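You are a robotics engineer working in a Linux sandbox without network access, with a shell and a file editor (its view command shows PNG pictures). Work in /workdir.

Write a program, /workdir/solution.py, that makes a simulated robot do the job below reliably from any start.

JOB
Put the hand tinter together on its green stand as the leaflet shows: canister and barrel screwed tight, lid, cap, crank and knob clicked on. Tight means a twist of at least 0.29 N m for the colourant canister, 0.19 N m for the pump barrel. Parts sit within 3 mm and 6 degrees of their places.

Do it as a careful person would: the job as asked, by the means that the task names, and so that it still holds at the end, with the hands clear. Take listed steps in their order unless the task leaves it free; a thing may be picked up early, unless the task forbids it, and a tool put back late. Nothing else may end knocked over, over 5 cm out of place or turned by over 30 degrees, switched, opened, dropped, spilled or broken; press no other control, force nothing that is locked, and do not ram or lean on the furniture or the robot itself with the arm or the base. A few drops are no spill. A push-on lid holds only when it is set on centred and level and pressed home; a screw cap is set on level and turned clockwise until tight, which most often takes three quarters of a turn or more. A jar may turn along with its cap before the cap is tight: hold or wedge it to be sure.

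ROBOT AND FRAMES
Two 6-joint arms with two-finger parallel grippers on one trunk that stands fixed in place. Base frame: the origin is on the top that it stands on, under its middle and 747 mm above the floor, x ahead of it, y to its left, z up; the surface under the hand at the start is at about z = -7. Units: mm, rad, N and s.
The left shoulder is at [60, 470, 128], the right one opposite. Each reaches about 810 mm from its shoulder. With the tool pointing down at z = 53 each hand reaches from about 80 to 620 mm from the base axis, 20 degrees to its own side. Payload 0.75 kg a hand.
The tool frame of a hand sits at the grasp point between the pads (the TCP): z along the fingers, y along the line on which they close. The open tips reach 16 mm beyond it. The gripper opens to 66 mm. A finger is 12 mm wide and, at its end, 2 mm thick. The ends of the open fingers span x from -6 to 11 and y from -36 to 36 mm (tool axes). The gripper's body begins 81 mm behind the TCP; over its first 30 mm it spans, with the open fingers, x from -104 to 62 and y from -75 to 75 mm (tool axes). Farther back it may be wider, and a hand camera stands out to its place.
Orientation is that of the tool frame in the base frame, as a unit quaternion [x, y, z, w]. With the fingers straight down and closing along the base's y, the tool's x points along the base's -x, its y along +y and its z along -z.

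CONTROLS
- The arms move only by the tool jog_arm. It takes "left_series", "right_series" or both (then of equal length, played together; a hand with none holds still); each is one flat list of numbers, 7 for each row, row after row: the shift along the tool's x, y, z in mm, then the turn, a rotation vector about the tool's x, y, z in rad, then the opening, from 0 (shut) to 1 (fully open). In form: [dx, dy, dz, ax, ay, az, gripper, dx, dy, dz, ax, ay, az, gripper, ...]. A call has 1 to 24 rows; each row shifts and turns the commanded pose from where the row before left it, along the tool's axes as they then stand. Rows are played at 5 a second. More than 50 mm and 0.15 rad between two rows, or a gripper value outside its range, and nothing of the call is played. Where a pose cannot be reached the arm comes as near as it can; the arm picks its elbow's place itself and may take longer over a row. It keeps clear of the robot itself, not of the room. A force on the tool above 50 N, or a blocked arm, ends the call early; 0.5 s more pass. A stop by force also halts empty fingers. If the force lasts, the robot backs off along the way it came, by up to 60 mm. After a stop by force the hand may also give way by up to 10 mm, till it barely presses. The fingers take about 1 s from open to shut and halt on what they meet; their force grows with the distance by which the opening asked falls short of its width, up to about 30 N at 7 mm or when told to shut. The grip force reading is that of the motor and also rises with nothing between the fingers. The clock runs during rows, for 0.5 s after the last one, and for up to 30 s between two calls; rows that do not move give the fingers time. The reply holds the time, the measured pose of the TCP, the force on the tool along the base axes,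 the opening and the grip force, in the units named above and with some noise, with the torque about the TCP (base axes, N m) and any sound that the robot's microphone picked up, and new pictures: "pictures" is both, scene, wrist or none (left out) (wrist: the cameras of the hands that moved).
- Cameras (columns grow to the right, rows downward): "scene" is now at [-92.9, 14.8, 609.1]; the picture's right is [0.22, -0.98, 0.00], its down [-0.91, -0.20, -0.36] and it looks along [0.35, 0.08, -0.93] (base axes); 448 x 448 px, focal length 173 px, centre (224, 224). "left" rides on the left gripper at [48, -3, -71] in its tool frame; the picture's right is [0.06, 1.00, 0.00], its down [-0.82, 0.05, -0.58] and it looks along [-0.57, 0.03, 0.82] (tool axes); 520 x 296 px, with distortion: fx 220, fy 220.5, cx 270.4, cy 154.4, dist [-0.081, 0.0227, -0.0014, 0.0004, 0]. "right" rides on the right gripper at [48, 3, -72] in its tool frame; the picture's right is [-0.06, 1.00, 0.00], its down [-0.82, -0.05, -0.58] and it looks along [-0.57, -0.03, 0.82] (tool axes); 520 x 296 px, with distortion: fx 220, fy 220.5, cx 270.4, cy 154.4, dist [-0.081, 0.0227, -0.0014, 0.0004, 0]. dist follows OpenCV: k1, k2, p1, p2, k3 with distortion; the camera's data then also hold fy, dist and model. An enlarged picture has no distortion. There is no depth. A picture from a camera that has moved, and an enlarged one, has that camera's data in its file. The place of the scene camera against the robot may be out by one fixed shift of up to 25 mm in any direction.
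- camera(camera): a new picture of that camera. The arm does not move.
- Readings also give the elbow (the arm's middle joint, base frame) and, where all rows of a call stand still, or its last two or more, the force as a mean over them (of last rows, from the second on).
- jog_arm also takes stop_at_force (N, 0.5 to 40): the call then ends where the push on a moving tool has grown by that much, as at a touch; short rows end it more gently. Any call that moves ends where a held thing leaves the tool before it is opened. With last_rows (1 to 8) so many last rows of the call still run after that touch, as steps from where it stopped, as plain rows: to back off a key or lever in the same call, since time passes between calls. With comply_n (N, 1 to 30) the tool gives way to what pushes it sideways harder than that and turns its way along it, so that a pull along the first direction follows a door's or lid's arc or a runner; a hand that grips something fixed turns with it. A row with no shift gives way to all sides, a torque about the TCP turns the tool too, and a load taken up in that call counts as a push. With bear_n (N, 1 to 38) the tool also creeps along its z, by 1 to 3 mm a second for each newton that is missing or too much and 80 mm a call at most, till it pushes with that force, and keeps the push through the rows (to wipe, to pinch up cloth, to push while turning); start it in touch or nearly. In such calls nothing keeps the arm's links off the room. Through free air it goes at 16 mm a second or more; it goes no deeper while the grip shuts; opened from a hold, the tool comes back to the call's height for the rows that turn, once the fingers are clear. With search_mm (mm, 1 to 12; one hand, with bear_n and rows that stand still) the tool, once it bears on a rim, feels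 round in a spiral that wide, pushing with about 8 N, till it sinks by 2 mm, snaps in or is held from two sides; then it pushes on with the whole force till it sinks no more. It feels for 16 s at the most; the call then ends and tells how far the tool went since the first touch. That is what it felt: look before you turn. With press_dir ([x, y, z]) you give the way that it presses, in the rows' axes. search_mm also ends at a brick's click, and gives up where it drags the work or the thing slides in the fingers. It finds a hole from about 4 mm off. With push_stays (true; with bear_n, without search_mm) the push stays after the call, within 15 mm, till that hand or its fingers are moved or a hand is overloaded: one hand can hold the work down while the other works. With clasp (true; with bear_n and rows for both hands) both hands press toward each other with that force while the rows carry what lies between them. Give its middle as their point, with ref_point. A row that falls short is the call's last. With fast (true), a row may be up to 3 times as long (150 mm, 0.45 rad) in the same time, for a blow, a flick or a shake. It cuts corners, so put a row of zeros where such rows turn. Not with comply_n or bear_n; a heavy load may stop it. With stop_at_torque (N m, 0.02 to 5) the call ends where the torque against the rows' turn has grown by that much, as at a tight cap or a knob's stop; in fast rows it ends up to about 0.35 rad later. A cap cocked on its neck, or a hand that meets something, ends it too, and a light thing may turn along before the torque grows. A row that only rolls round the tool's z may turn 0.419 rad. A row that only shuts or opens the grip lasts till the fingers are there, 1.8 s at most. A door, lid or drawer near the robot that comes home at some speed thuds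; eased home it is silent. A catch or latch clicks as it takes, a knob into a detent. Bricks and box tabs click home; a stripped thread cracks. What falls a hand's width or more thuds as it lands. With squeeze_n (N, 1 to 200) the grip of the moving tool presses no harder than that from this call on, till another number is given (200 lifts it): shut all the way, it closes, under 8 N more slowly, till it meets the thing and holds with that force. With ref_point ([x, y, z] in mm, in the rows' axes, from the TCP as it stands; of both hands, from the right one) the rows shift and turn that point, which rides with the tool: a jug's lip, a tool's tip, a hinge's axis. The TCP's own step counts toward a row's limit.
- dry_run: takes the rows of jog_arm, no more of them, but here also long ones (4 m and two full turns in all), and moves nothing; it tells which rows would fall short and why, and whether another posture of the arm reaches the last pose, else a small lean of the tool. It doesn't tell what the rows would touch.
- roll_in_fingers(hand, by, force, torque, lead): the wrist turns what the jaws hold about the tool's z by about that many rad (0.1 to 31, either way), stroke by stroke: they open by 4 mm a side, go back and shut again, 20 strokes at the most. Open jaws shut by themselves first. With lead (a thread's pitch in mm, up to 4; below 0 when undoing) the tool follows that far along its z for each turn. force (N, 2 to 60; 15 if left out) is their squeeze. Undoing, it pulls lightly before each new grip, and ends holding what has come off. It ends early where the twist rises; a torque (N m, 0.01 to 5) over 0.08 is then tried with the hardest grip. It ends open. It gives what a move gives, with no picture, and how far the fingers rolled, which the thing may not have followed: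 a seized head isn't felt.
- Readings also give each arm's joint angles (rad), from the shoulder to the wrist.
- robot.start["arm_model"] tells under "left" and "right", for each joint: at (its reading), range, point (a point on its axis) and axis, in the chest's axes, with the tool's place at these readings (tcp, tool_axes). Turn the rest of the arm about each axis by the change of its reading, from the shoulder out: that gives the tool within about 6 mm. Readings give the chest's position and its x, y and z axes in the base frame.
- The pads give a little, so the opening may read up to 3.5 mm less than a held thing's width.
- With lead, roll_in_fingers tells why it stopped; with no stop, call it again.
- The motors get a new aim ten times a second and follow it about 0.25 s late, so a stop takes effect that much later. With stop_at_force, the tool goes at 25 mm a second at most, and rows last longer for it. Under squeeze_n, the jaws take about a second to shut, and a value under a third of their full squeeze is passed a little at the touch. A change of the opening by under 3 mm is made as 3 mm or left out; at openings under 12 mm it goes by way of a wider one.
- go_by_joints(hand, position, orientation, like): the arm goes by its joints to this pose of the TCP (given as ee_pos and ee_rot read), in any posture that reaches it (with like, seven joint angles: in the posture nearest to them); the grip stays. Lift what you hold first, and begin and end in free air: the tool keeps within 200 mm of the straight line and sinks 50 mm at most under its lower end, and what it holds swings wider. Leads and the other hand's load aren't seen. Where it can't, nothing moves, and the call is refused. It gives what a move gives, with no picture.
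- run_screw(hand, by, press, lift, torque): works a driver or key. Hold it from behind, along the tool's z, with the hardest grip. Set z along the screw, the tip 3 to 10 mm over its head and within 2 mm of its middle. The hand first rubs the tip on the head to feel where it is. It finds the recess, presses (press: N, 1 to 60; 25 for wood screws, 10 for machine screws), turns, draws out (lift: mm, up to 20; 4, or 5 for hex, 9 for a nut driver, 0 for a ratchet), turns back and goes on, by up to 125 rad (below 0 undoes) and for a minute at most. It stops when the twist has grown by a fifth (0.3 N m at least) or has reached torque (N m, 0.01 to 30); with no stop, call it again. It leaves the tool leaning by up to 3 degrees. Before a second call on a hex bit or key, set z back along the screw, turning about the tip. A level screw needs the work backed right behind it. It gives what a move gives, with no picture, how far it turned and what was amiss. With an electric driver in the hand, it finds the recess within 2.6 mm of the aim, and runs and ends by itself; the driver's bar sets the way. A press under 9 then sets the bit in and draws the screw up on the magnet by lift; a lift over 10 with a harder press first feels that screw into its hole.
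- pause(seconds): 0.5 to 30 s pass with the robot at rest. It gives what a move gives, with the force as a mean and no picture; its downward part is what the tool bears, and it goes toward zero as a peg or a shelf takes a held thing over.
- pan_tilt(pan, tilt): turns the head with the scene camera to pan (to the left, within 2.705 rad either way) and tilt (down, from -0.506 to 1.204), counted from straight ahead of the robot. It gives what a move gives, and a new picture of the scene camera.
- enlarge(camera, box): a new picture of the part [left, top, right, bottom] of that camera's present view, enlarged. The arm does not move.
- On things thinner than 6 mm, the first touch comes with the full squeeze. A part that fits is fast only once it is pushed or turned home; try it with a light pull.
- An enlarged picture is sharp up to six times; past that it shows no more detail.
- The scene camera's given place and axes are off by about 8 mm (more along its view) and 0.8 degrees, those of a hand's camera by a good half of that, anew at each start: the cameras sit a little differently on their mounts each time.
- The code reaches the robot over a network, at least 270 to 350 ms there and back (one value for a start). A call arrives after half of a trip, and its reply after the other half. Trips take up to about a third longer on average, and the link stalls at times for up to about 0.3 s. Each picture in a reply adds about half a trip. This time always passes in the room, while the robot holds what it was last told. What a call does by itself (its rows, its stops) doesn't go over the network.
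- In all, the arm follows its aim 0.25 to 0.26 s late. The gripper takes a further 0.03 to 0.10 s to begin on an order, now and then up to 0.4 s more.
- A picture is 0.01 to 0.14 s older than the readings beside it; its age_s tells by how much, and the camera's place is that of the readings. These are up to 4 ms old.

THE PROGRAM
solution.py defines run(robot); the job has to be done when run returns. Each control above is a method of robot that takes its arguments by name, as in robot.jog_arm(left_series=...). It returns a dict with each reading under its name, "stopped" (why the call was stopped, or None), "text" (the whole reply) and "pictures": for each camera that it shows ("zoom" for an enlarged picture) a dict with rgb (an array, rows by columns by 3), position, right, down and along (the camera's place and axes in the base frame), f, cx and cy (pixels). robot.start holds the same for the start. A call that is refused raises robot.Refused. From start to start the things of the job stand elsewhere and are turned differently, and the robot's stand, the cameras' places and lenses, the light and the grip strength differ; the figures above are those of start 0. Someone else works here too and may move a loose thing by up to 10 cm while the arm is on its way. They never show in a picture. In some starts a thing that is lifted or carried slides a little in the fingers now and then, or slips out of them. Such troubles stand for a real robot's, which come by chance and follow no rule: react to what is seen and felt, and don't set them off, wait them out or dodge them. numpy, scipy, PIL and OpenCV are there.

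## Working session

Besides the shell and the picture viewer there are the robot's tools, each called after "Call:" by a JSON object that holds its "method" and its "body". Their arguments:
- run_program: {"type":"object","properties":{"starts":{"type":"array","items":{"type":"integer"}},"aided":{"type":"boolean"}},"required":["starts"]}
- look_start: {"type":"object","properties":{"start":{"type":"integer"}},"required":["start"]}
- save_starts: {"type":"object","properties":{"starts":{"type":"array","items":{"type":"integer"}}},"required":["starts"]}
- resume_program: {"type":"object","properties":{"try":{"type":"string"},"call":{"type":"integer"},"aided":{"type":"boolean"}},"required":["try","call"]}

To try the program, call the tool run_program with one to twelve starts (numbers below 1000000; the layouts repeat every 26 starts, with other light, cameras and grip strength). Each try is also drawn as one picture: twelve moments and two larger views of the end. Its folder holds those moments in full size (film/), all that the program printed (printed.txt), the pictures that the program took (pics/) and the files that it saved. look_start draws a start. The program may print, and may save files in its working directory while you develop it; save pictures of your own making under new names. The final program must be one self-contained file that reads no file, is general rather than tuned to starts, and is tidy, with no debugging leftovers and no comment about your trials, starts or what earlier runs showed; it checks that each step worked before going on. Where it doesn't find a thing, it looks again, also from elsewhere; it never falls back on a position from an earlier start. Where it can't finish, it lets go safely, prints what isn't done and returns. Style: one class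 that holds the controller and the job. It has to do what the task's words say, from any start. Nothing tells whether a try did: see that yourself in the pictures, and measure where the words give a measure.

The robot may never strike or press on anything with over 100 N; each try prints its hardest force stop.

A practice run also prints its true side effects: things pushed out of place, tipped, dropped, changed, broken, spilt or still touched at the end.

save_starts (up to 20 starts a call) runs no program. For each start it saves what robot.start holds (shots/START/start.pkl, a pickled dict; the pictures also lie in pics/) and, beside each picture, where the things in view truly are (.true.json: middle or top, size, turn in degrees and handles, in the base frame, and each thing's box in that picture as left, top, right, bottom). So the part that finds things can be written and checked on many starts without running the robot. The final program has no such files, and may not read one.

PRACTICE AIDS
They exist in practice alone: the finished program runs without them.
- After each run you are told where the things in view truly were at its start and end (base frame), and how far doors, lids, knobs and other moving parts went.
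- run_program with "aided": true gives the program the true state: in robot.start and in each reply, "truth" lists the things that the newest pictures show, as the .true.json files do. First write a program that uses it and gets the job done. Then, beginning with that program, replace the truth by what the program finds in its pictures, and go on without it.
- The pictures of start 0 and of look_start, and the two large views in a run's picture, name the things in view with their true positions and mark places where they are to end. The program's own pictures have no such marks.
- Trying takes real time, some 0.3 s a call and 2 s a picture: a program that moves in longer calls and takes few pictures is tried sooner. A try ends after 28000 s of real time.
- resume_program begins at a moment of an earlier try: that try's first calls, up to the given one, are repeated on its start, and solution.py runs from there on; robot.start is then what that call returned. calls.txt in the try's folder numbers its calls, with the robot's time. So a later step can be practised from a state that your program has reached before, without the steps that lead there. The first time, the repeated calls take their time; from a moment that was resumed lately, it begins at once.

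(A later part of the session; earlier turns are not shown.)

View /tmp/m.jpg

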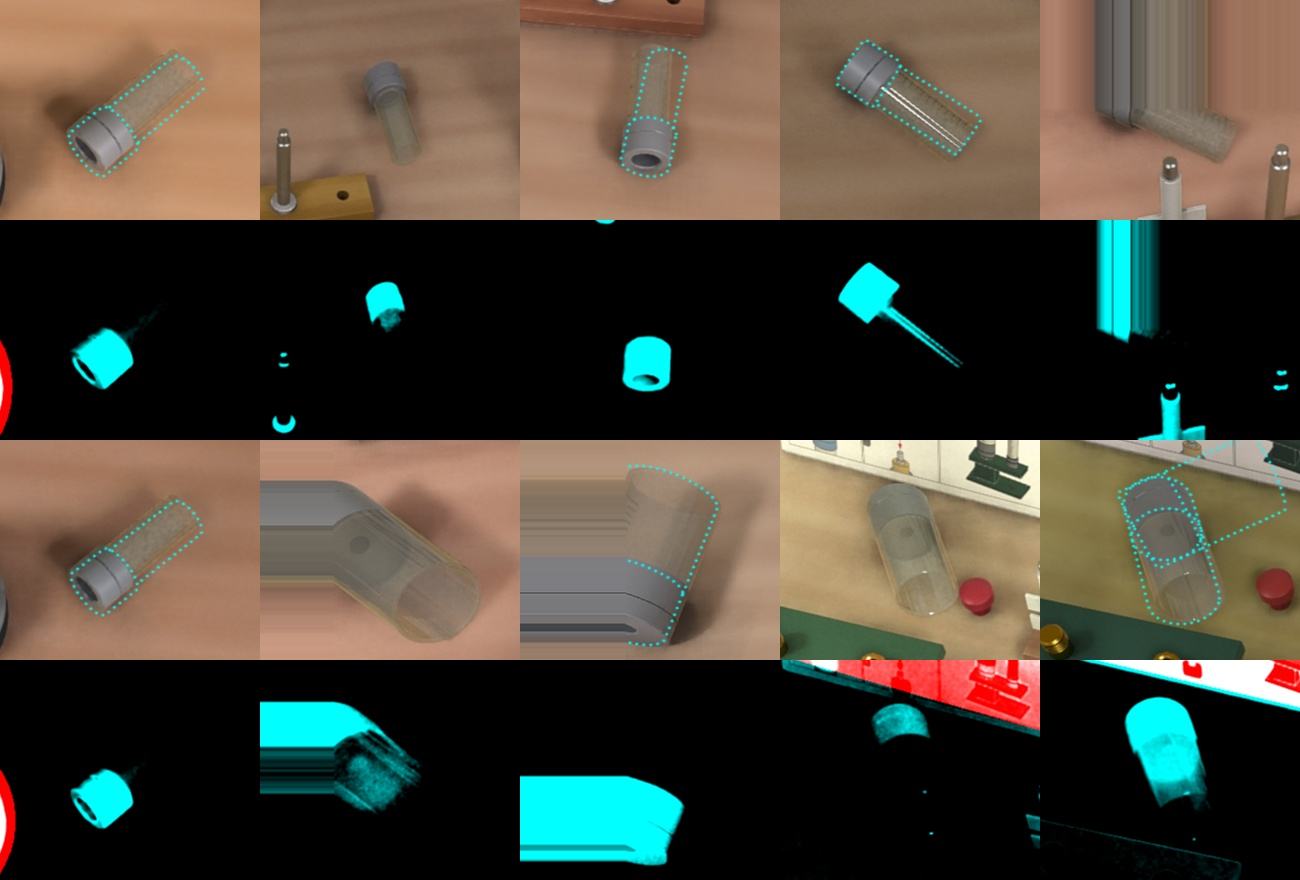

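```bash
cd /workdir && ls && wc -l parts/*.py && cat build.sh && cat t27.py && cat t26.py
```

```text
__pycache__
ba0.py
ba1.py
ba2.py
bad.sh
build.sh
cal.pkl
cal0.py
cal1.py
cal2.py
cal3.py
cal4.py
cmdq.py
crank0.py
det0.py
det1.py
dev.py
dims0.py
dims1.py
ed.py
err0.py
err1.py
exp1.py
exp1a.py
fallback_052.py
fing.py
fing2.py
fit0.py
flip.py
gt.pkl
gt.py
gt2.py
mech.py
mont.py
parts
pics
proto.py
py
rd.py
runs
scr.py
shots
show_gt.py
smoke.py
sol.py
solution.py
start0
stress.py
t1.py
t10.py
t11.py
t12.py
t13.py
t14.py
t15.py
t16.py
t17.py
t18.py
t19.py
t2.py
t20.py
t21.py
t22.py
t23.py
t24.py
t25.py
t26.py
t27.py
t3.py
t4.py
t5.py
t6.py
t7.py
t8.py
t9.py
tr.sh
tracer.py
vis.py
wrapper.py
   189 parts/a_geometry.py
   117 parts/b_models.py
   138 parts/c_vision.py
   278 parts/d_search.py
   138 parts/e_arm.py
   319 parts/f_control.py
   278 parts/g_seeing.py
   572 parts/h_job.py
  2029 total
#!/bin/bash
cd /workdir; cat parts/[a-z]_*.py > sol.py; python3 -c "import sol"
# why is a grey part missed in the first survey
from tracer import *
T.say=T.pic=T.keep=lambda *a:None
C=[('057_start107','barrel'),('054_start42','barrel'),('054_start46','barrel'),('053_start15','barrel'),('051_start83','barrel'),('049_start29','barrel'),('051_start83','canister'),('051_start85','canister'),('050_start32','canister'),('050_start58','canister')];ims=[]
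for run,name in C:
    S=pickle.load(open(f'runs/{run}/states.pkl','rb'));n=[x[0] for x in S if x[1]=='survey'][0];a,_=at(run,n,'survey')
    tr={t['name']:t for _,_,r in a.robot.r.L[:12] for t in r.get('truth',[])};c=np.array(tr[NAMES[name]]['centre'])
    wide,shot=balance(a);v=a.view_of(shot);k=KINDS[name];others=a.obstacles()
    F=sightings(v,k,a.table,others,2.5,9)
    print(run,name,[(int(norm((f.place-c)[:2])),'r%.2f s%.2f sh%.2f c%.2f z%.0f'%(f.rating,f.support,f.shown,contrast(v,f,'grey',others),f.pose[2,2])) for f in F if f.rating>.5 or (f.shown and norm((f.place-c)[:2])<70)])
    x,y=np.int32(project(v,c));like=np.uint8(np.dstack([255*np.float32(likeness(v,'grey'))]*2+[255-255*unmasked(v,'grey',others,a.table)]))
    im=draw(v,[f for f in F if f.shown and norm((f.place-c)[:2])<70],1,others=False)
    ims.append(np.vstack([cv2.getRectSubPix(i,(260,220),(int(x),int(y))) for i in(im,like)]))
cv2.imwrite('/tmp/m.jpg',np.vstack([np.hstack(ims[:5]),np.hstack(ims[5:])]))
# first survey with and without colour balance
from tracer import *
from multiprocessing import Pool
T.say=T.pic=T.keep=lambda *a:None
def one(run):
    try: S=pickle.load(open(f'runs/{run}/states.pkl','rb'));n=[x[0] for x in S if x[1]=='survey'][0];a,_=at(run,n,'survey')
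    except Exception: return None
    tr={t['name']:t for _,_,r in a.robot.r.L[:n] for t in r.get('truth',[])}
    if not tr or run=='051_start81': return None
    old=loads([x[3] for x in S if x[1]=='step'][0]);wide,shot=balance(a);a.rack=[];a.loose={};a.map_room(wide);a.survey(a.view_of(shot),list(KINDS))
    def row(loose,fur): return [loose[k].rating*(1 if NAMES[k] not in tr or norm((loose[k].place-tr[NAMES[k]]['centre'])[:2])<22 else -1) if k in loose else 0 for k in KINDS]+(sorted([f.rating for f in fur if f.solids is LEAFLET])[::-1]+[0,0])[:2]
    return run,row(old['loose'],old['furniture']),row(a.loose,a.furniture),a.gains
if __name__=='__main__':
    runs=[os.path.basename(r) for p in sys.argv[1:] for r in sorted(glob.glob('runs/'+p))]
    O=[o for o in Pool(2).map(one,runs,1) if o];np.set_printoptions(precision=2);print(len(O),list(KINDS),'leaflets')
    for k in(1,2): print(np.percentile([o[k] for o in O],[0,5,50],axis=0))
    for o in O:
        if min(o[2])<.6 or min(o[1])<.55: print(o[0],[(n,round(float(x),2),round(float(y),2)) for n,x,y in zip([*KINDS,'l1','l2'],o[1],o[2]) if min(x,y)<.6])
    print(np.percentile([np.hstack(list(o[3].values())) for o in O],[0,50,100],axis=0))
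```

```bash
cd /workdir && cat parts/d_search.py
```

```text
LOOK_ALIKE = [(('brass', 'yellow'), ('brass', 'yellow', 'wood', 'steel')), (('red',), ('wood',)),
              (('grey', 'white'), ('grey', 'white', 'black', 'clear', 'steel'))]
PAPER = np.array([1.08, 1.04, 1.0])  # the red, green and blue of white paper in a balanced picture
LEDGES = [STAND[0], STAND[2], RACK[0], SHAPES['lid'][1]]  # flat tops on which a part may come to lie


def ramp(value, low, high):
    return np.clip((value - low) / (high - low), 0, 1)


def paint(view, bodies, shade):
    """A picture of the bodies, each solid filled with shade(solid), the nearest on top."""
    canvas = np.zeros(view.size[::-1], np.uint8)
    eye = view.pose[:3, 3]
    order = sorted(((norm(apply(b.pose, s.middle) - eye), i, j) for i, b in enumerate(bodies)
                    for j, s in enumerate(b.solids)), reverse=True)
    for _, i, j in order:
        s = bodies[i].solids[j]
        world = apply(bodies[i].pose, s.corners)
        if ((world - eye) @ view.pose[:3, 2]).max() > 1:
            flat = np.clip(project(view, world), -1e5, 1e5)
            cv2.fillConvexPoly(canvas, cv2.convexHull(np.int32(flat * 16)), shade(s), shift=4)
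    return canvas


def paper_colour(shots):
    """The colour of the leaflets, which are the whitest things in some wide shots."""
    pixels = np.vstack([shot.picture['rgb'] for shot in shots]).reshape(-1, 3)
    return np.median(pixels[pixels[:, 2] >= np.percentile(pixels[:, 2], 97)], 0)


def gains_for(seen, wanted):
    """The factors on red, green and blue that take away a colour cast."""
    return np.clip(np.nan_to_num(wanted / seen / np.mean(wanted / seen), nan=1), 0.75, 1.3)


def colour_features(view):
    rgb = cv2.GaussianBlur(np.add(view.rgb, 4, dtype=np.float32), (0, 0), 0.8)
    warmth = np.float16(np.log((rgb[..., 0] + rgb[..., 1]) / 2 / rgb[..., 2]))
    tint = np.float16(np.log(rgb[..., 0] / rgb[..., 1]))
    hue, saturation, value = map(np.float16, np.moveaxis(cv2.cvtColor(rgb, cv2.COLOR_RGB2HSV, dst=rgb), 2, 0))
    wood = (saturation > 0.15) & (value > 50) & (abs(hue - 35) < 35)
    if wood.mean() < 0.05:
        wood = value > 0
    table = Record(**{k: float(np.median(a[wood])) for k, a in (('warmth', warmth), ('tint', tint), ('value', value))})
    return Record(hue=hue, saturation=saturation, bright=value / table.value, warmth=warmth, tint=tint, table=table)


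def likeness(view, colour):
    """For each pixel, from 0 to 1: how much it looks like a colour rather than the table."""
    if 'features' not in view.maps:
        view.maps['features'] = colour_features(view)
    if colour not in view.maps:
        c = view.maps['features']

        def hue(middle, half):
            return ramp(abs((c.hue - middle + 180) % 360 - 180), half + 12, half)
        warm = c.warmth / max(c.table.warmth, 0.2)
        view.maps[colour] = {
            'green': lambda: hue(145, 42) * ramp(c.saturation, 0.08, 0.2),
            'teal': lambda: hue(188, 23) * ramp(c.saturation, 0.25, 0.4),
            'blue': lambda: hue(220, 22) * ramp(c.saturation, 0.25, 0.45),
            'red': lambda: hue(4, 23) * ramp(c.tint - c.table.tint, 0.25, 0.5),
            'yellow': lambda: hue(45, 18) * ramp(c.warmth - c.table.warmth, 0.2, 0.5),
            'brass': lambda: hue(41, 18) * ramp(c.warmth - c.table.warmth, 0.2, 0.5),
            'black': lambda: ramp(c.bright, 0.55, 0.35) * ramp(c.saturation, 0.55, 0.35) * (1 - likeness(view, 'green')),
            'grey': lambda: ramp(warm, 0.5, 0.25) * ramp(c.saturation, 0.35, 0.25) * ramp(c.bright, 0.35, 0.5),
            'white': lambda: ramp(warm, 0.7, 0.4) * ramp(c.saturation, 0.35, 0.25) * ramp(c.bright, 0.6, 0.85),
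        }[colour]()
    return view.maps[colour]


def part_of(view, low, high, scale):
    """The view of a rectangle of a picture, scaled. Its cut takes what an image has within its window."""
    size = np.maximum(np.int32((high - low) * scale), 2)
    first = np.int32(np.clip(low - 3 / scale, 0, view.size - 1))
    last = np.int32(np.clip(high + 3 / scale, first + 1, view.size))
    warp = np.c_[np.eye(2) * scale, (first - low) * scale]

    def cut(image):
        image = cv2.GaussianBlur(image, (0, 0), 0.4 / scale) if scale < 0.8 else image
        return cv2.warpAffine(image, warp, tuple(size.tolist()), borderMode=cv2.BORDER_CONSTANT)
    return Record(pose=view.pose, f=view.f * scale, centre=(view.centre - low) * scale, size=size, cut=cut,
                  window=np.s_[first[1]:last[1], first[0]:last[0]])


def edge_field(image, floor):
    """Edges as two channels that agree where edges run the same way."""
    image = cv2.GaussianBlur(np.float32(image), (0, 0), 1.0)
    gx, gy = (np.atleast_3d(cv2.Sobel(image, cv2.CV_32F, *k)) / 8 for k in ((1, 0), (0, 1)))
    power = (gx * gx + gy * gy).sum(2)
    return np.dstack([(gx * gx - gy * gy).sum(2), 2 * (gx * gy).sum(2)]) / (power + floor ** 2)[..., None]


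def on_level(view, pixels, height):
    """Where the rays through some pixels meet a level plane."""
    eye, rays = view.pose[:3, 3], rays_of(view, np.atleast_2d(pixels))
    return eye + rays * ((height - eye[2]) / np.minimum(rays[:, 2], -1e-3))[:, None]


def spots(view, colour, size, level, free):
    """The pixels at the middle of patches of a colour, about size mm across, clearest first."""
    scale = pixels_per_mm(view, on_level(view, view.size / 2, level)[0])
    small = part_of(view, np.zeros(2), view.size, min(1.0, 8 / (size * scale)))
    width = size * scale * small.f / view.f
    patch = small.cut(likeness(view, colour) * free)
    merit = cv2.GaussianBlur(patch, (0, 0), 0.35 * width, borderType=cv2.BORDER_CONSTANT)
    merit -= 0.7 * cv2.GaussianBlur(patch, (0, 0), 1.2 * width, borderType=cv2.BORDER_CONSTANT)
    peaks = (merit == cv2.dilate(merit, np.ones((int(width) | 1,) * 2))) & (merit > 0.1)
    return np.argwhere(peaks)[np.argsort(-merit[peaks]), ::-1] * view.f / small.f


def guesses(view, kind, pixel, level, free, rounds=3):
    """The likeliest distinct poses of a thing that rests near a pixel."""
    span = 2 * norm(corners_of(kind.solids) - middle_of(kind.solids), axis=1).max()
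    scale = pixels_per_mm(view, on_level(view, pixel, level + kind.patch / 2)[0])
    small = part_of(view, pixel - 1.25 * span * scale, pixel + 1.25 * span * scale,
                    min(1.5, max(50 / span, 14 / kind.patch) / scale))
    unhidden, like, tone = (image[small.window] for image in (free, likeness(view, kind.colour), view.tone))
    field = np.dstack([small.cut((2 * like - 1) * unhidden),
                       edge_field(small.cut(tone), 2.0) * cv2.erode(small.cut(unhidden), np.ones((5, 5)))[..., None]])
    key, found = kind.key, []
    for rest in kind.rests:
        pose = shift(0, 0, level) @ rest
        height = apply(pose, key)[2]
        pose = shift(*on_level(view, pixel, height)[0] - apply(pose, key)) @ pose
        labels = paint(small, [body(kind.solids, pose)], lambda s: 200 if s.colour == kind.colour else 100)
        x, y, w, h = cv2.boundingRect(cv2.dilate(labels, np.ones((7, 7))))
        labels = labels[y:y + h, x:x + w]
        if labels.max(initial=0) < 200 or labels.min() == 200:
            continue
        edges = edge_field(labels, 15.0)
        template = np.dstack([(labels == 200) / (labels == 200).sum(), 1.5 * edges / (norm(edges, axis=2).sum() + 1e-6)])
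        _, merit, _, corner = cv2.minMaxLoc(cv2.matchTemplate(field, np.float32(template), cv2.TM_CCORR))
        place = on_level(view, pixel + (np.array(corner) - (x, y)) * view.f / small.f, height)[0]
        found.append((merit, shift(*place - apply(pose, key)) @ pose))
    distinct = []
    for _, pose in sorted(found, key=lambda g: -g[0]):
        if len(distinct) < 3 and all(angle_between(pose, other) > 25 * DEG for other in distinct):
            distinct.append(pose)
    better = project(view, apply(distinct[0], key)) if distinct else pixel
    if rounds > 1 and norm(better - pixel) > 0.025 * view.f and in_picture(view, better):
        return guesses(view, kind, better, level, free, rounds - 1)
    return distinct


def unmasked(view, colour, others, table):
    """For each pixel: 0 beyond the table and where a known thing might be mistaken for the colour, else 1."""
    alike = next((group for group in LOOK_ALIKE if colour in group[0]), ((), ()))[1]
    masks = [body([s for s in b.solids if s.colour in (colour, *alike, 'teal') or b.solids is LEAFLET], b.pose)
             for b in others]
    mask = paint(view, masks + view.hidden_by, lambda s: 1)
    if table.rim is not None:
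        grid = np.stack(np.meshgrid(*np.linspace(0, view.size, 60).T), -1).reshape(-1, 2)
        beyond = [inset(table, point) < -30 for point in on_level(view, grid, min(table.height + 20, view.pose[2, 3] - 5))]
        mask |= cv2.resize(np.uint8(beyond).reshape(60, 60), view.size.tolist())
    return np.float32(cv2.dilate(mask, np.ones((5, 5))) == 0) * (view.rgb.max(2) > 0)


def contrast(view, thing, colour, others):
    """How much more the thing has its colour than what lies round it."""
    flat = project(view, apply(thing.pose, corners_of([s for s in thing.solids if s.colour == colour])))
    margin = 0.2 * np.ptp(flat, axis=0).mean()
    grid = np.meshgrid(*np.linspace(flat.min(0) - margin, flat.max(0) + margin, 28).T)
    pixels = np.stack(grid, -1).reshape(-1, 2)
    pixels = pixels[in_picture(view, pixels)]
    eye, rays = view.pose[:3, 3], rays_of(view, pixels)
    depth, own = cast([opaque(thing)], eye, rays)
    other, _ = cast([*map(opaque, others), *view.hidden_by], eye, rays)
    like = np.float32(likeness(view, colour)[tuple(np.int32(pixels + 0.5).T[::-1])])
    first = cast([thing], eye, rays)[1]
    through, direct, outside = (like[where].sum() / (where.sum() + 5) for where in (
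        (own == colour) & (depth < other + 3), (first == colour) & (depth < other + 3), (first == '') & np.isinf(other)))
    return max(through, direct) - outside


def rated(view, kind, fit, others, expected=np.inf):
    """The fit, with its middle and a rating that is near 1 where the thing truly is.

    The nearer it is to where it is expected, the less its colour counts. Upside down is less likely,
    and from above the outline is the same: then the edges of the foot, inside the outline, tell.
    """
    fit.place = apply(fit.pose, middle_of(fit.solids))
    gap = norm(fit.place - expected)
    coloured = ramp(contrast(view, fit, kind.colour, others), *((-0.3, 0.4) if gap < 25 else (0, 0.65)))
    fit.rating = ((fit.support + fit.all_round) / 2 / kind.usual * max(coloured, 0.72 * (gap < 6))
                  * ramp(fit.shown, 0.1, 0.5))
    if fit.pose[2, 2] < -0.9 and gap < 25 and all(s.colour == kind.colour for s in fit.solids):
        foot = refine(view, body(fit.solids[:1], fit.pose), others, [0.4, 0.4, 0.4, 0.003, 0.003, 0.003], 1)
        fit.rating *= 0.75 + 0.55 * ramp(foot.all_round, 0.32, 0.5)
    elif fit.pose[2, 2] < -0.9:
        fit.rating *= 0.88
    return fit


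def best_of(fits):
    return max(fits, key=lambda fit: fit.rating * (1 + fit.shown), default=Record(rating=0.0, shown=0.0))


def sighting(view, kind, pixel, level, others, free, doubt, expected=np.inf):
    """The best fit of a thing that rests near a pixel, on a level known within doubt."""
    fits = []
    for pose in guesses(view, kind, pixel, level, free):
        reach = max(3.5, 0.1 * kind.patch, 3 / pixels_per_mm(view, pose[:3, 3]))
        spin = 0.001 if kind.is_round and abs(pose[2, 2]) > 0.99 else 0.15
        fit = refine(view, body(kind.solids, pose), others, [8 + doubt, 8 + doubt, doubt, 0.01, 0.01, spin], reach)
        fit.level = level
        fits.append(rated(view, kind, fit, others, expected))
    return best_of(fits)


def levels_at(view, kind, pixel, table, others):
    """The heights on which a thing at a pixel may rest: the table, or a ledge that it would be over."""
    levels, lifts = [table], {round(apply(rest, kind.key)[2]) for rest in kind.rests}
    for ledge in (body([s], b.pose) for b in others for s in b.solids if any(s is top for top in LEDGES)):
        height = apply(ledge.pose, corners_of(ledge.solids))[:, 2].max()
        if min(gap_to([ledge], on_level(view, pixel, height + lift)[0] - lift * Z) - lift / 5 for lift in lifts) < 3:
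            levels.append(height)
    return levels


def sightings(view, kind, table, others, doubt, most):
    """The fits of a thing at the clearest patches of its colour on the table."""
    free = unmasked(view, kind.colour, others, table)
    pixels = [pixel for pixel in spots(view, kind.colour, kind.patch, table.height, free)
              if table.rim is None or inset(table, on_level(view, pixel, table.height + 20)[0]) > -25]
    return [sighting(view, kind, pixel, level, others, free, doubt)
            for pixel in pixels[:most] for level in levels_at(view, kind, pixel, table.height, others)]


def stand_seen(view, others):
    """The best fit of the stand in a view whose height over the table is not yet known."""
    return best_of(fit for height in range(-65, 60, 20)
                   for fit in sightings(view, STAND_KIND, Record(height=height, rim=None), others, 20, most=3))


def inset(table, point):
    """How far a point lies inside the table's rim."""
    return cv2.pointPolygonTest(table.rim, (float(point[0]), float(point[1])), True)


def table_rim(view, height, near):
    """The outline of the table: the patch that has the colour of the ground round a point."""
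    c = colour_features(view)
    ring = near * (1, 1, 0) + turned('', (150, height), (200, height + 1)).corners
    at = tuple(np.int32(np.clip(project(view, ring), 0, view.size - 1)).T[::-1])
    warmth, tint, bright = (np.median(a[at]) for a in (c.warmth, c.tint, c.bright))
    mask = (abs(c.warmth - warmth) < 0.06 + 0.2 * warmth) & (abs(c.tint - tint) < 0.1) & (c.bright > 0.5 * bright)
    _, labels = cv2.connectedComponents(cv2.morphologyEx(np.uint8(mask), cv2.MORPH_OPEN, np.ones((5, 5))))
    pixels = np.argwhere(labels == np.bincount(labels[at], labels[at] > 0).argmax())[:, ::-1]
    return cv2.convexHull(np.float32(np.clip(on_level(view, pixels, height)[:, :2], -900, 900)))


def patches(view, colour, least, known=()):
    """The outlines of the patches of a colour that cover at least so many pixels, known things left out."""
    free = cv2.dilate(paint(view, known, lambda s: 1), np.ones((9, 9))) == 0
    mask = cv2.morphologyEx(np.uint8(likeness(view, colour) * free > 0.5), cv2.MORPH_CLOSE, np.ones((5, 5)))
    rings = cv2.findContours(mask, cv2.RETR_EXTERNAL, cv2.CHAIN_APPROX_SIMPLE)[0]
    return [ring for ring in rings if cv2.contourArea(ring) > least]


def leaflets(view, table, others):
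    """The leaflets in a wide view. Their print is painted over, so that only their rims count."""
    rgb = cv2.fillPoly(view.rgb.copy(), patches(view, 'white', 400), (255, 255, 255))
    blank = make_view(dict(rgb=rgb, f=view.f, cx=view.centre[0] + 0.5, cy=view.centre[1] + 0.5), view.pose)
    return [fit for fit in sightings(blank, LEAFLET_KIND, table, others, 8, most=6)
            if fit.rating > 0.4 and abs(fit.place[:2]).max() < 850]


def heaps(view, table, known):
    """Bodies that enclose the heaps of cloth in a wide view."""
    rims = [on_level(view, cv2.convexHull(ring)[:, 0], table) for ring in patches(view, 'teal', 300, known)]
    rims = [rim for rim in rims if np.ptp(rim, axis=0).max() < 600]
    nearer = [rim + (view.pose[:3, 3] - rim) * 40 / (view.pose[2, 3] - table) for rim in rims]
    return [body([solid('teal', np.vstack([rim, top, (top + top.mean(0)) / 2 + 75 * Z]))], np.eye(4))
            for rim, top in zip(rims, nearer)]
```

```bash
cd /workdir && cat parts/g_seeing.py
```

```text
    # ------------------------------------------------------------ seeing

    def shoot(self, camera, window):
        picture = self.robot.enlarge(camera=camera, box=[int(v) for v in window])['pictures']['zoom']
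        return self.shot_of(camera, picture)

    def shot_of(self, camera, picture):
        shot = Record(camera=camera, picture=picture, given=given_pose(picture))
        if camera != 'scene':
            shot.q, shot.tool = joints_in(self.reading, camera), self.read_tool(camera)
            shot.fingers = fingers(self.reading[camera + '_width'])
        return shot

    def view_of(self, shot):
        camera, tool = true_poses(shot, self.errors)
        rgb = cv2.transform(np.uint8(shot.picture['rgb']), np.diag(self.gains[shot.camera]))
        view = make_view({**shot.picture, 'rgb': rgb}, camera)
        view.shot, view.hidden_by = shot, [] if tool is None else [body(shot.fingers, tool)]
        return view

    def look_at(self, side, points):
        """A hand camera's view, enlarged as far as it still holds some points."""
        lens = Record(pose=self.tool(side) @ self.mount(side), **vars(HAND_LENS))
        pixels = np.clip(project(lens, points), 0, lens.size)
        half = np.clip((np.ptp(pixels, axis=0) / lens.size).max(), 0.2, 1) * lens.size / 2
        middle = np.clip((pixels.min(0) + pixels.max(0)) / 2, half, lens.size - half)
        return self.view_of(self.shoot(side, np.r_[middle - half, middle + half]))

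    def look(self, side, centre, radius):
        across = (self.tool(side) @ self.mount(side))[:3, :2].T
        return self.look_at(side, centre + 1.1 * radius * np.r_[across, -across])

    def shoot_table(self, wide=False):
        """A sharp picture from the head of the middle of the table, or of all of it."""
        lefts, tops = (range(0, 349, 87), (95, 182, 269)) if wide else ((50, 140, 230), (122, 212))
        tiles = [self.shoot('scene', (x, y, x + 100, y + 100)).picture for x in lefts for y in tops]
        return self.shot_of('scene', stitch(tiles))

    def vantages(self, side, target, distances, margin):
        """Free postures from which a hand's camera sees a point beyond the fingertips."""
        radial = np.arctan2(*(target - SHOULDER[side])[1::-1])
        attitudes = [(0, 0), (0, -20), *product(range(-70, 71, 35), (20, 35, 50))]
        heading, tilt, roll, far = np.array([(*a, r, d) for a in attitudes for r in range(-160, 161, 40)
                                             for d in distances], float).T
        tools = pointing(radial + heading * DEG, tilt * DEG, roll * DEG)
        ahead = self.mount(side)[:3, 3] + far[:, None] * unit(np.array([-0.3, 0, 1]))
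        tools[:, :3, 3] = target - np.einsum('nij,nj->ni', tools[:, :3, :3], ahead)
        depth, _ = cast(self.trunk, target, unit((tools @ self.mount(side))[:, :3, 3] - target))
        q = inverse(side, tools[depth > far])
        return q[self.room(side, q) > margin]

    def calibrate(self, side, free, evidence):
        """Measure an arm's errors by looking at the stand from postures that differ widely."""
        self.call_on(side)
        self.grip(side, WIDEST)
        target = apply(stand_pose(self.errors), middle_of(STAND))
        options = self.vantages(side, target, (250, 290) if side == 'left' else (280, 340, 400, 470), 24)
        options = options[(awkwardness(options) < 3) & (forward(side, options)[:, 2, 3] > 175)]
        visited, shots = [], []
        while len(options) and len(shots) < 8 and len(visited) < 14:
            novelty = np.min([norm((options - q) * (3, 3, 3, 1, 2, 1), axis=1) for q in visited] or [0], 0)
            visited.append(options[np.argmax(novelty - 0.25 * abs(options - self.joints(side)).max(1))])
            try:
                self.travel(side, forward(side, visited[-1]))
            except Mishap:
                continue
            view = self.look(side, target, 110)
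            fit = self.stand_in(view)
            if fit.support > 0.55 and fit.shown > 0.4:
                shots.append(view.shot)
                evidence.append((view.shot, STAND, fit.edges))
                self.adjust(free, evidence)
        if len(shots) < 4:
            raise Mishap(f'the {side} hand does not see the stand')
        for shot in shots[::2]:
            view = self.view_of(shot)
            fit = refine(view, view.hidden_by.pop(), [], [3, 3, 3, 0.01, 0.01, 0.01], 3)
            if fit.support > 0.4:
                evidence.append((shot, shot.fingers, fit.edges))
        self.adjust(free, evidence)
        return shots

    def table_colour(self, shots):
        """The colour of the table round the stand in some shots."""
        points = apply(stand_pose(self.errors), np.mgrid[-200:201:10, -200:201:10, :1].reshape(3, -1).T)
        return np.median(np.vstack([view.rgb[tuple(np.int32(project(view, points[self.visible(view, points)])).T[::-1])]
                                    for view in map(self.view_of, shots)]), 0)

    def adjust(self, free, evidence):
        self.errors = adjusted(self.errors, free, evidence)
        self.mounted['stand'] = body(STAND, stand_pose(self.errors))
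        self.table.height = stand_pose(self.errors)[2, 3]

    def stand_in(self, view):
        """Fit the stand in a view whose own pose may be some degrees off."""
        stand = stand_pose(self.errors)
        kind = resting_as(STAND_KIND, frame(stand[:3, :3]) @ turn(Z, np.arange(-8, 9, 4) * DEG))
        pixel = project(view, apply(stand, middle_of(STAND)))
        poses = [stand, *guesses(view, kind, pixel, stand[2, 3], unmasked(view, 'green', [], self.table))]
        return max((refine(view, body(STAND, pose), [], [15, 15, 15, 0.06, 0.06, 0.06], 8) for pose in poses),
                   key=lambda fit: fit.support)

    def get_ready(self):
        """Find the stand and the furniture, calibrate the arms and the cameras' colours, and find the parts."""
        for side in SIDES:
            self.glide(side, PARKED[side], 30)
        wide = [self.shot_of('scene', self.robot.pan_tilt(pan=pan, tilt=tilt)['pictures']['scene'])
                for pan, tilt in ((0.6, 0.85), (-0.7, 0.85), (0.0, 0.85), (0.0, 1.2))]
        self.gains = dict.fromkeys(self.gains, gains_for(paper_colour(wide), PAPER))
        for whole in (False, True):
            shot = self.shoot_table(whole)
            stand = stand_seen(self.view_of(shot), self.trunk)
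            if stand.rating > 0.72:
                break
        else:
            raise Mishap('the stand is not to be seen')
        evidence, free = [(shot, STAND, stand.edges)], np.r_[SLOTS['scene'], SLOTS['stand']]
        self.adjust(free, evidence)
        for side in SIDES:
            self.map_room(wide)
            free = np.r_[SLOTS[side], free]
            with self.avoiding(body([box('', (-100, 700), (-400, 700), (0, 125))], np.eye(4))):
                shots = self.calibrate(side, free, evidence)
            self.gains[side] = self.gains[side] * gains_for(self.table_colour(shots), self.table_colour([shot]))
        self.map_room(wide)
        self.survey(self.view_of(shot), self.to_do())

    def map_room(self, shots):
        """Note the leaflets in some wide views, the wall behind them, and the cloth and table in the last view."""
        self.table.rim, self.furniture = None, []
        views = [self.view_of(shot) for shot in shots]
        found = [fit for view in views for fit in leaflets(view, self.table, self.trunk)]
        while found:
            self.furniture.append(best_of(found))
            found = [fit for fit in found if norm(fit.place - self.furniture[-1].place) > 300]
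        wall = max([600] + [apply(fit.pose, corners_of(LEAFLET))[:, 0].max() - 20 for fit in self.furniture])
        self.limits = [body(POLE_GUARD, np.eye(4)), body(WALL, shift(min(wall, 680), 0, 0))]
        self.furniture += heaps(views[-1], self.table.height, self.fixed())
        self.furniture += [body(ARM_PLATE, shift(*SHOULDER[side][:2], self.table.height)) for side in SIDES]
        self.table.rim = table_rim(views[-1], self.table.height, stand_pose(self.errors)[:3, 3])

    def to_do(self):
        return [step.name for step in STEPS if step.name not in self.mounted]

    def racked(self, name):
        level = self.loose[name].level
        return name in RACK_PLACES and level is not None and abs(level - self.table.height - RACK_PLACES[name][2, 3]) < 1

    def note(self, name, fit):
        self.loose[name], self.last_seen[name] = fit, fit.place

    def survey(self, view, names):
        """Search a whole view for some parts. Where two fit the same spot, the better takes it."""
        for name in names:
            self.loose.pop(name, None)
        if set(names) & set(RACK_PLACES):
            self.find_rack(view)
        others = self.obstacles()
        found = [(name, fit) for name in names if name not in self.loose
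                 for fit in sightings(view, KINDS[name], self.table, others, 2.5, most=9) if fit.rating > 0.55]
        for name, fit in sorted(found, key=lambda pair: -pair[1].rating):
            taken = (gap_to(self.obstacles(), fit.place) < 1
                     or clearance(placed(fit.pose[None], skin(fit.solids)), self.fixed())[0] < -8)
            distrust = sum(amount for other, place, amount in self.false_places
                           if other == name and norm(fit.place - place) < 0.7 * size_of(fit.solids))
            if name not in self.loose and not taken and fit.rating > 0.55 + distrust and inset(self.table, fit.place) > -15:
                self.note(name, fit)

    def find_rack(self, view):
        """Find the rack by what stands in it, and note those parts."""
        rods = [name for name in self.to_do() if name in RACK_PLACES]
        others = [b for b in self.obstacles() if not any(b.solids is s for s in (RACK, *map(SHAPES.get, rods)))]
        for names, kind in RACK_KINDS.items():
            rack = best_of(sightings(view, kind, self.table, others, 1, most=3) if set(names) <= set(rods) else [])
            elsewhere = rack.rating and any(norm((rack.pose - old.pose)[:3, 3]) > 12 for old in self.rack)
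            if rack.rating * rack.shown > 0.8 or (rack.rating > 0.65 and not elsewhere):
                rack.pose[2, 3] = self.table.height
                self.rack = [body(RACK, rack.pose)]
                for name in names:
                    rod = refine(view, body(RACKED[name].solids, rack.pose @ RACK_PLACES[name]), others + self.rack,
                                 [0.7, 0.7, 0.5, 0.005, 0.005, 0.001 if KINDS[name].is_round else 0.05], 2.5)
                    rod.solids, rod.level = SHAPES[name], self.table.height + RACK_PLACES[name][2, 3]
                    rod.place, rod.rating = apply(rod.pose, middle_of(rod.solids)), rack.rating
                    if rod.support > 0.3:
                        self.note(name, rod)
                return

    def sight_again(self, view, name):
        """The best fit of a part near where it was seen before."""
        old, others = self.loose[name], self.obstacles(name)
        kind, doubt = (RACKED[name], 0.3) if self.racked(name) else (KINDS[name], 1.5)
        pose, lean = old.pose, 0.1
        if old.level is not None:
            pose, lean = shift(0, 0, old.level - self.table.height - self.sunk(name, pose)) @ pose, 0.01
        starts = [shift(*4.5 * way) @ pose for way in (0 * X, X, Y, -X, -Y)]
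        if old.level is None and not kind.is_round:
            starts.extend(pose @ turn(Z, np.arange(15, 360, 15) * DEG))
        fits = [refine(view, body(kind.solids, start), others, [4, 4, doubt, lean, lean, 0.1], 4) for start in starts]
        fits = [rated(view, kind, fit, others, old.place) for fit in fits]
        if old.level is not None:
            pixel = project(view, apply(pose, kind.key))
            free = unmasked(view, kind.colour, self.fixed(), self.table)
            fits += [sighting(view, k, pixel, old.level, others, free, doubt, old.place)
                     for k in (kind, resting_as(kind, [shift(*-pose[:2, 3], -old.level) @ pose]))]
        fit = best_of(f for f in fits if f.rating and (not self.racked(name) or norm(f.place - old.place) < 15))
        fit.solids, fit.level = SHAPES[name], old.level
        return fit

    def look_over(self, side, name, again):
        """Look at a part from nearby, and bring it and what lies round it up to date."""
        view, missing = self.look(side, self.loose[name].place, 25 + size_of(SHAPES[name]) / 2 if again else 110), {}
        for other, old in list(self.loose.items()):
            if other == name or (norm(old.place - self.last_seen[name]) < 130 and not self.racked(other)
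                                 and outline(view, old, self.obstacles(other)).shown > 0.7):
                fit = self.sight_again(view, other)
                if fit.rating > 0.55:
                    self.note(other, fit)
                else:
                    missing[other] = old
        if name in missing and self.racked(name):
            del self.loose[name], missing[name]
        self.survey(view, list(missing))
        if name in missing and name not in self.loose:
            self.false_places.append((name, missing.pop(name).place, 0.05 if again else 0.2))
        self.loose = {**missing, **self.loose}

    def visible(self, camera, points):
        gaps = points - camera.pose[:3, 3]
        depth, _ = cast(self.fixed() + camera.hidden_by, camera.pose[:3, 3], unit(gaps))
        seen = (depth > norm(gaps, axis=1) - 1) & in_picture(camera, project(camera, points), 25)
        return seen & (cKDTree(points[~seen]).query(points)[0] > 21)

    def peek(self, points, chance):
        """Bring a hand's camera over the likeliest of some points. Returns the hand and which points it sees."""
        near = cKDTree(points).query_ball_point(points, 60)
        best = np.argmax([chance[i].sum() for i in near])
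        for side in SIDES:
            options = self.vantages(side, points[best], (220, 300), 24)
            if len(options):
                self.call_on(side)
                self.grip(side, WIDEST)
                tools = forward(side, self.random.permutation(options)[:25])
                cameras = [Record(pose=tool @ self.mount(side), hidden_by=[body(fingers(WIDEST), tool)],
                                  **vars(HAND_LENS)) for tool in tools]
                seen = [self.visible(c, points) & (norm(points - c.pose[:3, 3], axis=1) < 380) for c in cameras]
                pick = np.argmax([chance[s].sum() for s in seen])
                with suppress(Mishap):
                    self.travel(side, tools[pick])
                    return side, seen[pick]
        return None, np.isin(np.arange(len(points)), near[best])

    def search(self, name):
        """Find a part again: from the head, then with the hands' cameras where the head cannot see."""
        for side in SIDES:
            self.park(side)
        for whole in (False, True):
            known, view = dict(self.loose), self.view_of(self.shoot_table(whole))
            self.survey(view, self.to_do())
            view.maps.clear()
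            self.loose = {**self.loose, **known, **{n: fit for n, fit in self.loose.items() if fit.rating > 0.75}}
            if name in self.loose:
                return
        points = np.array([(x, y, self.table.height + 10) for x in range(-150, 650, 20) for y in range(-400, 700, 20)])
        points = points[[inset(self.table, p) > -10 for p in points]]
        points = points[gap_to(self.fixed(), points) > 5]
        origin = self.last_seen.get(name, stand_pose(self.errors)[:3, 3])
        chance = np.where(self.visible(view, points), 0.15, 1) * np.exp(-norm((points - origin)[:, :2], axis=1) / 150)
        for _ in range(14):
            side, seen = self.peek(points, chance)
            if side:
                view = self.view_of(self.shoot(side, (0, 0, *HAND_LENS.size)))
                self.survey(view, [n for n in self.to_do() if n not in self.loose])
            chance *= np.where(seen, 0.05, self.random.uniform(0.8, 1, len(points)))
            if name in self.loose:
                return
        self.false_places.clear()
        raise Mishap('it is not to be seen')
```

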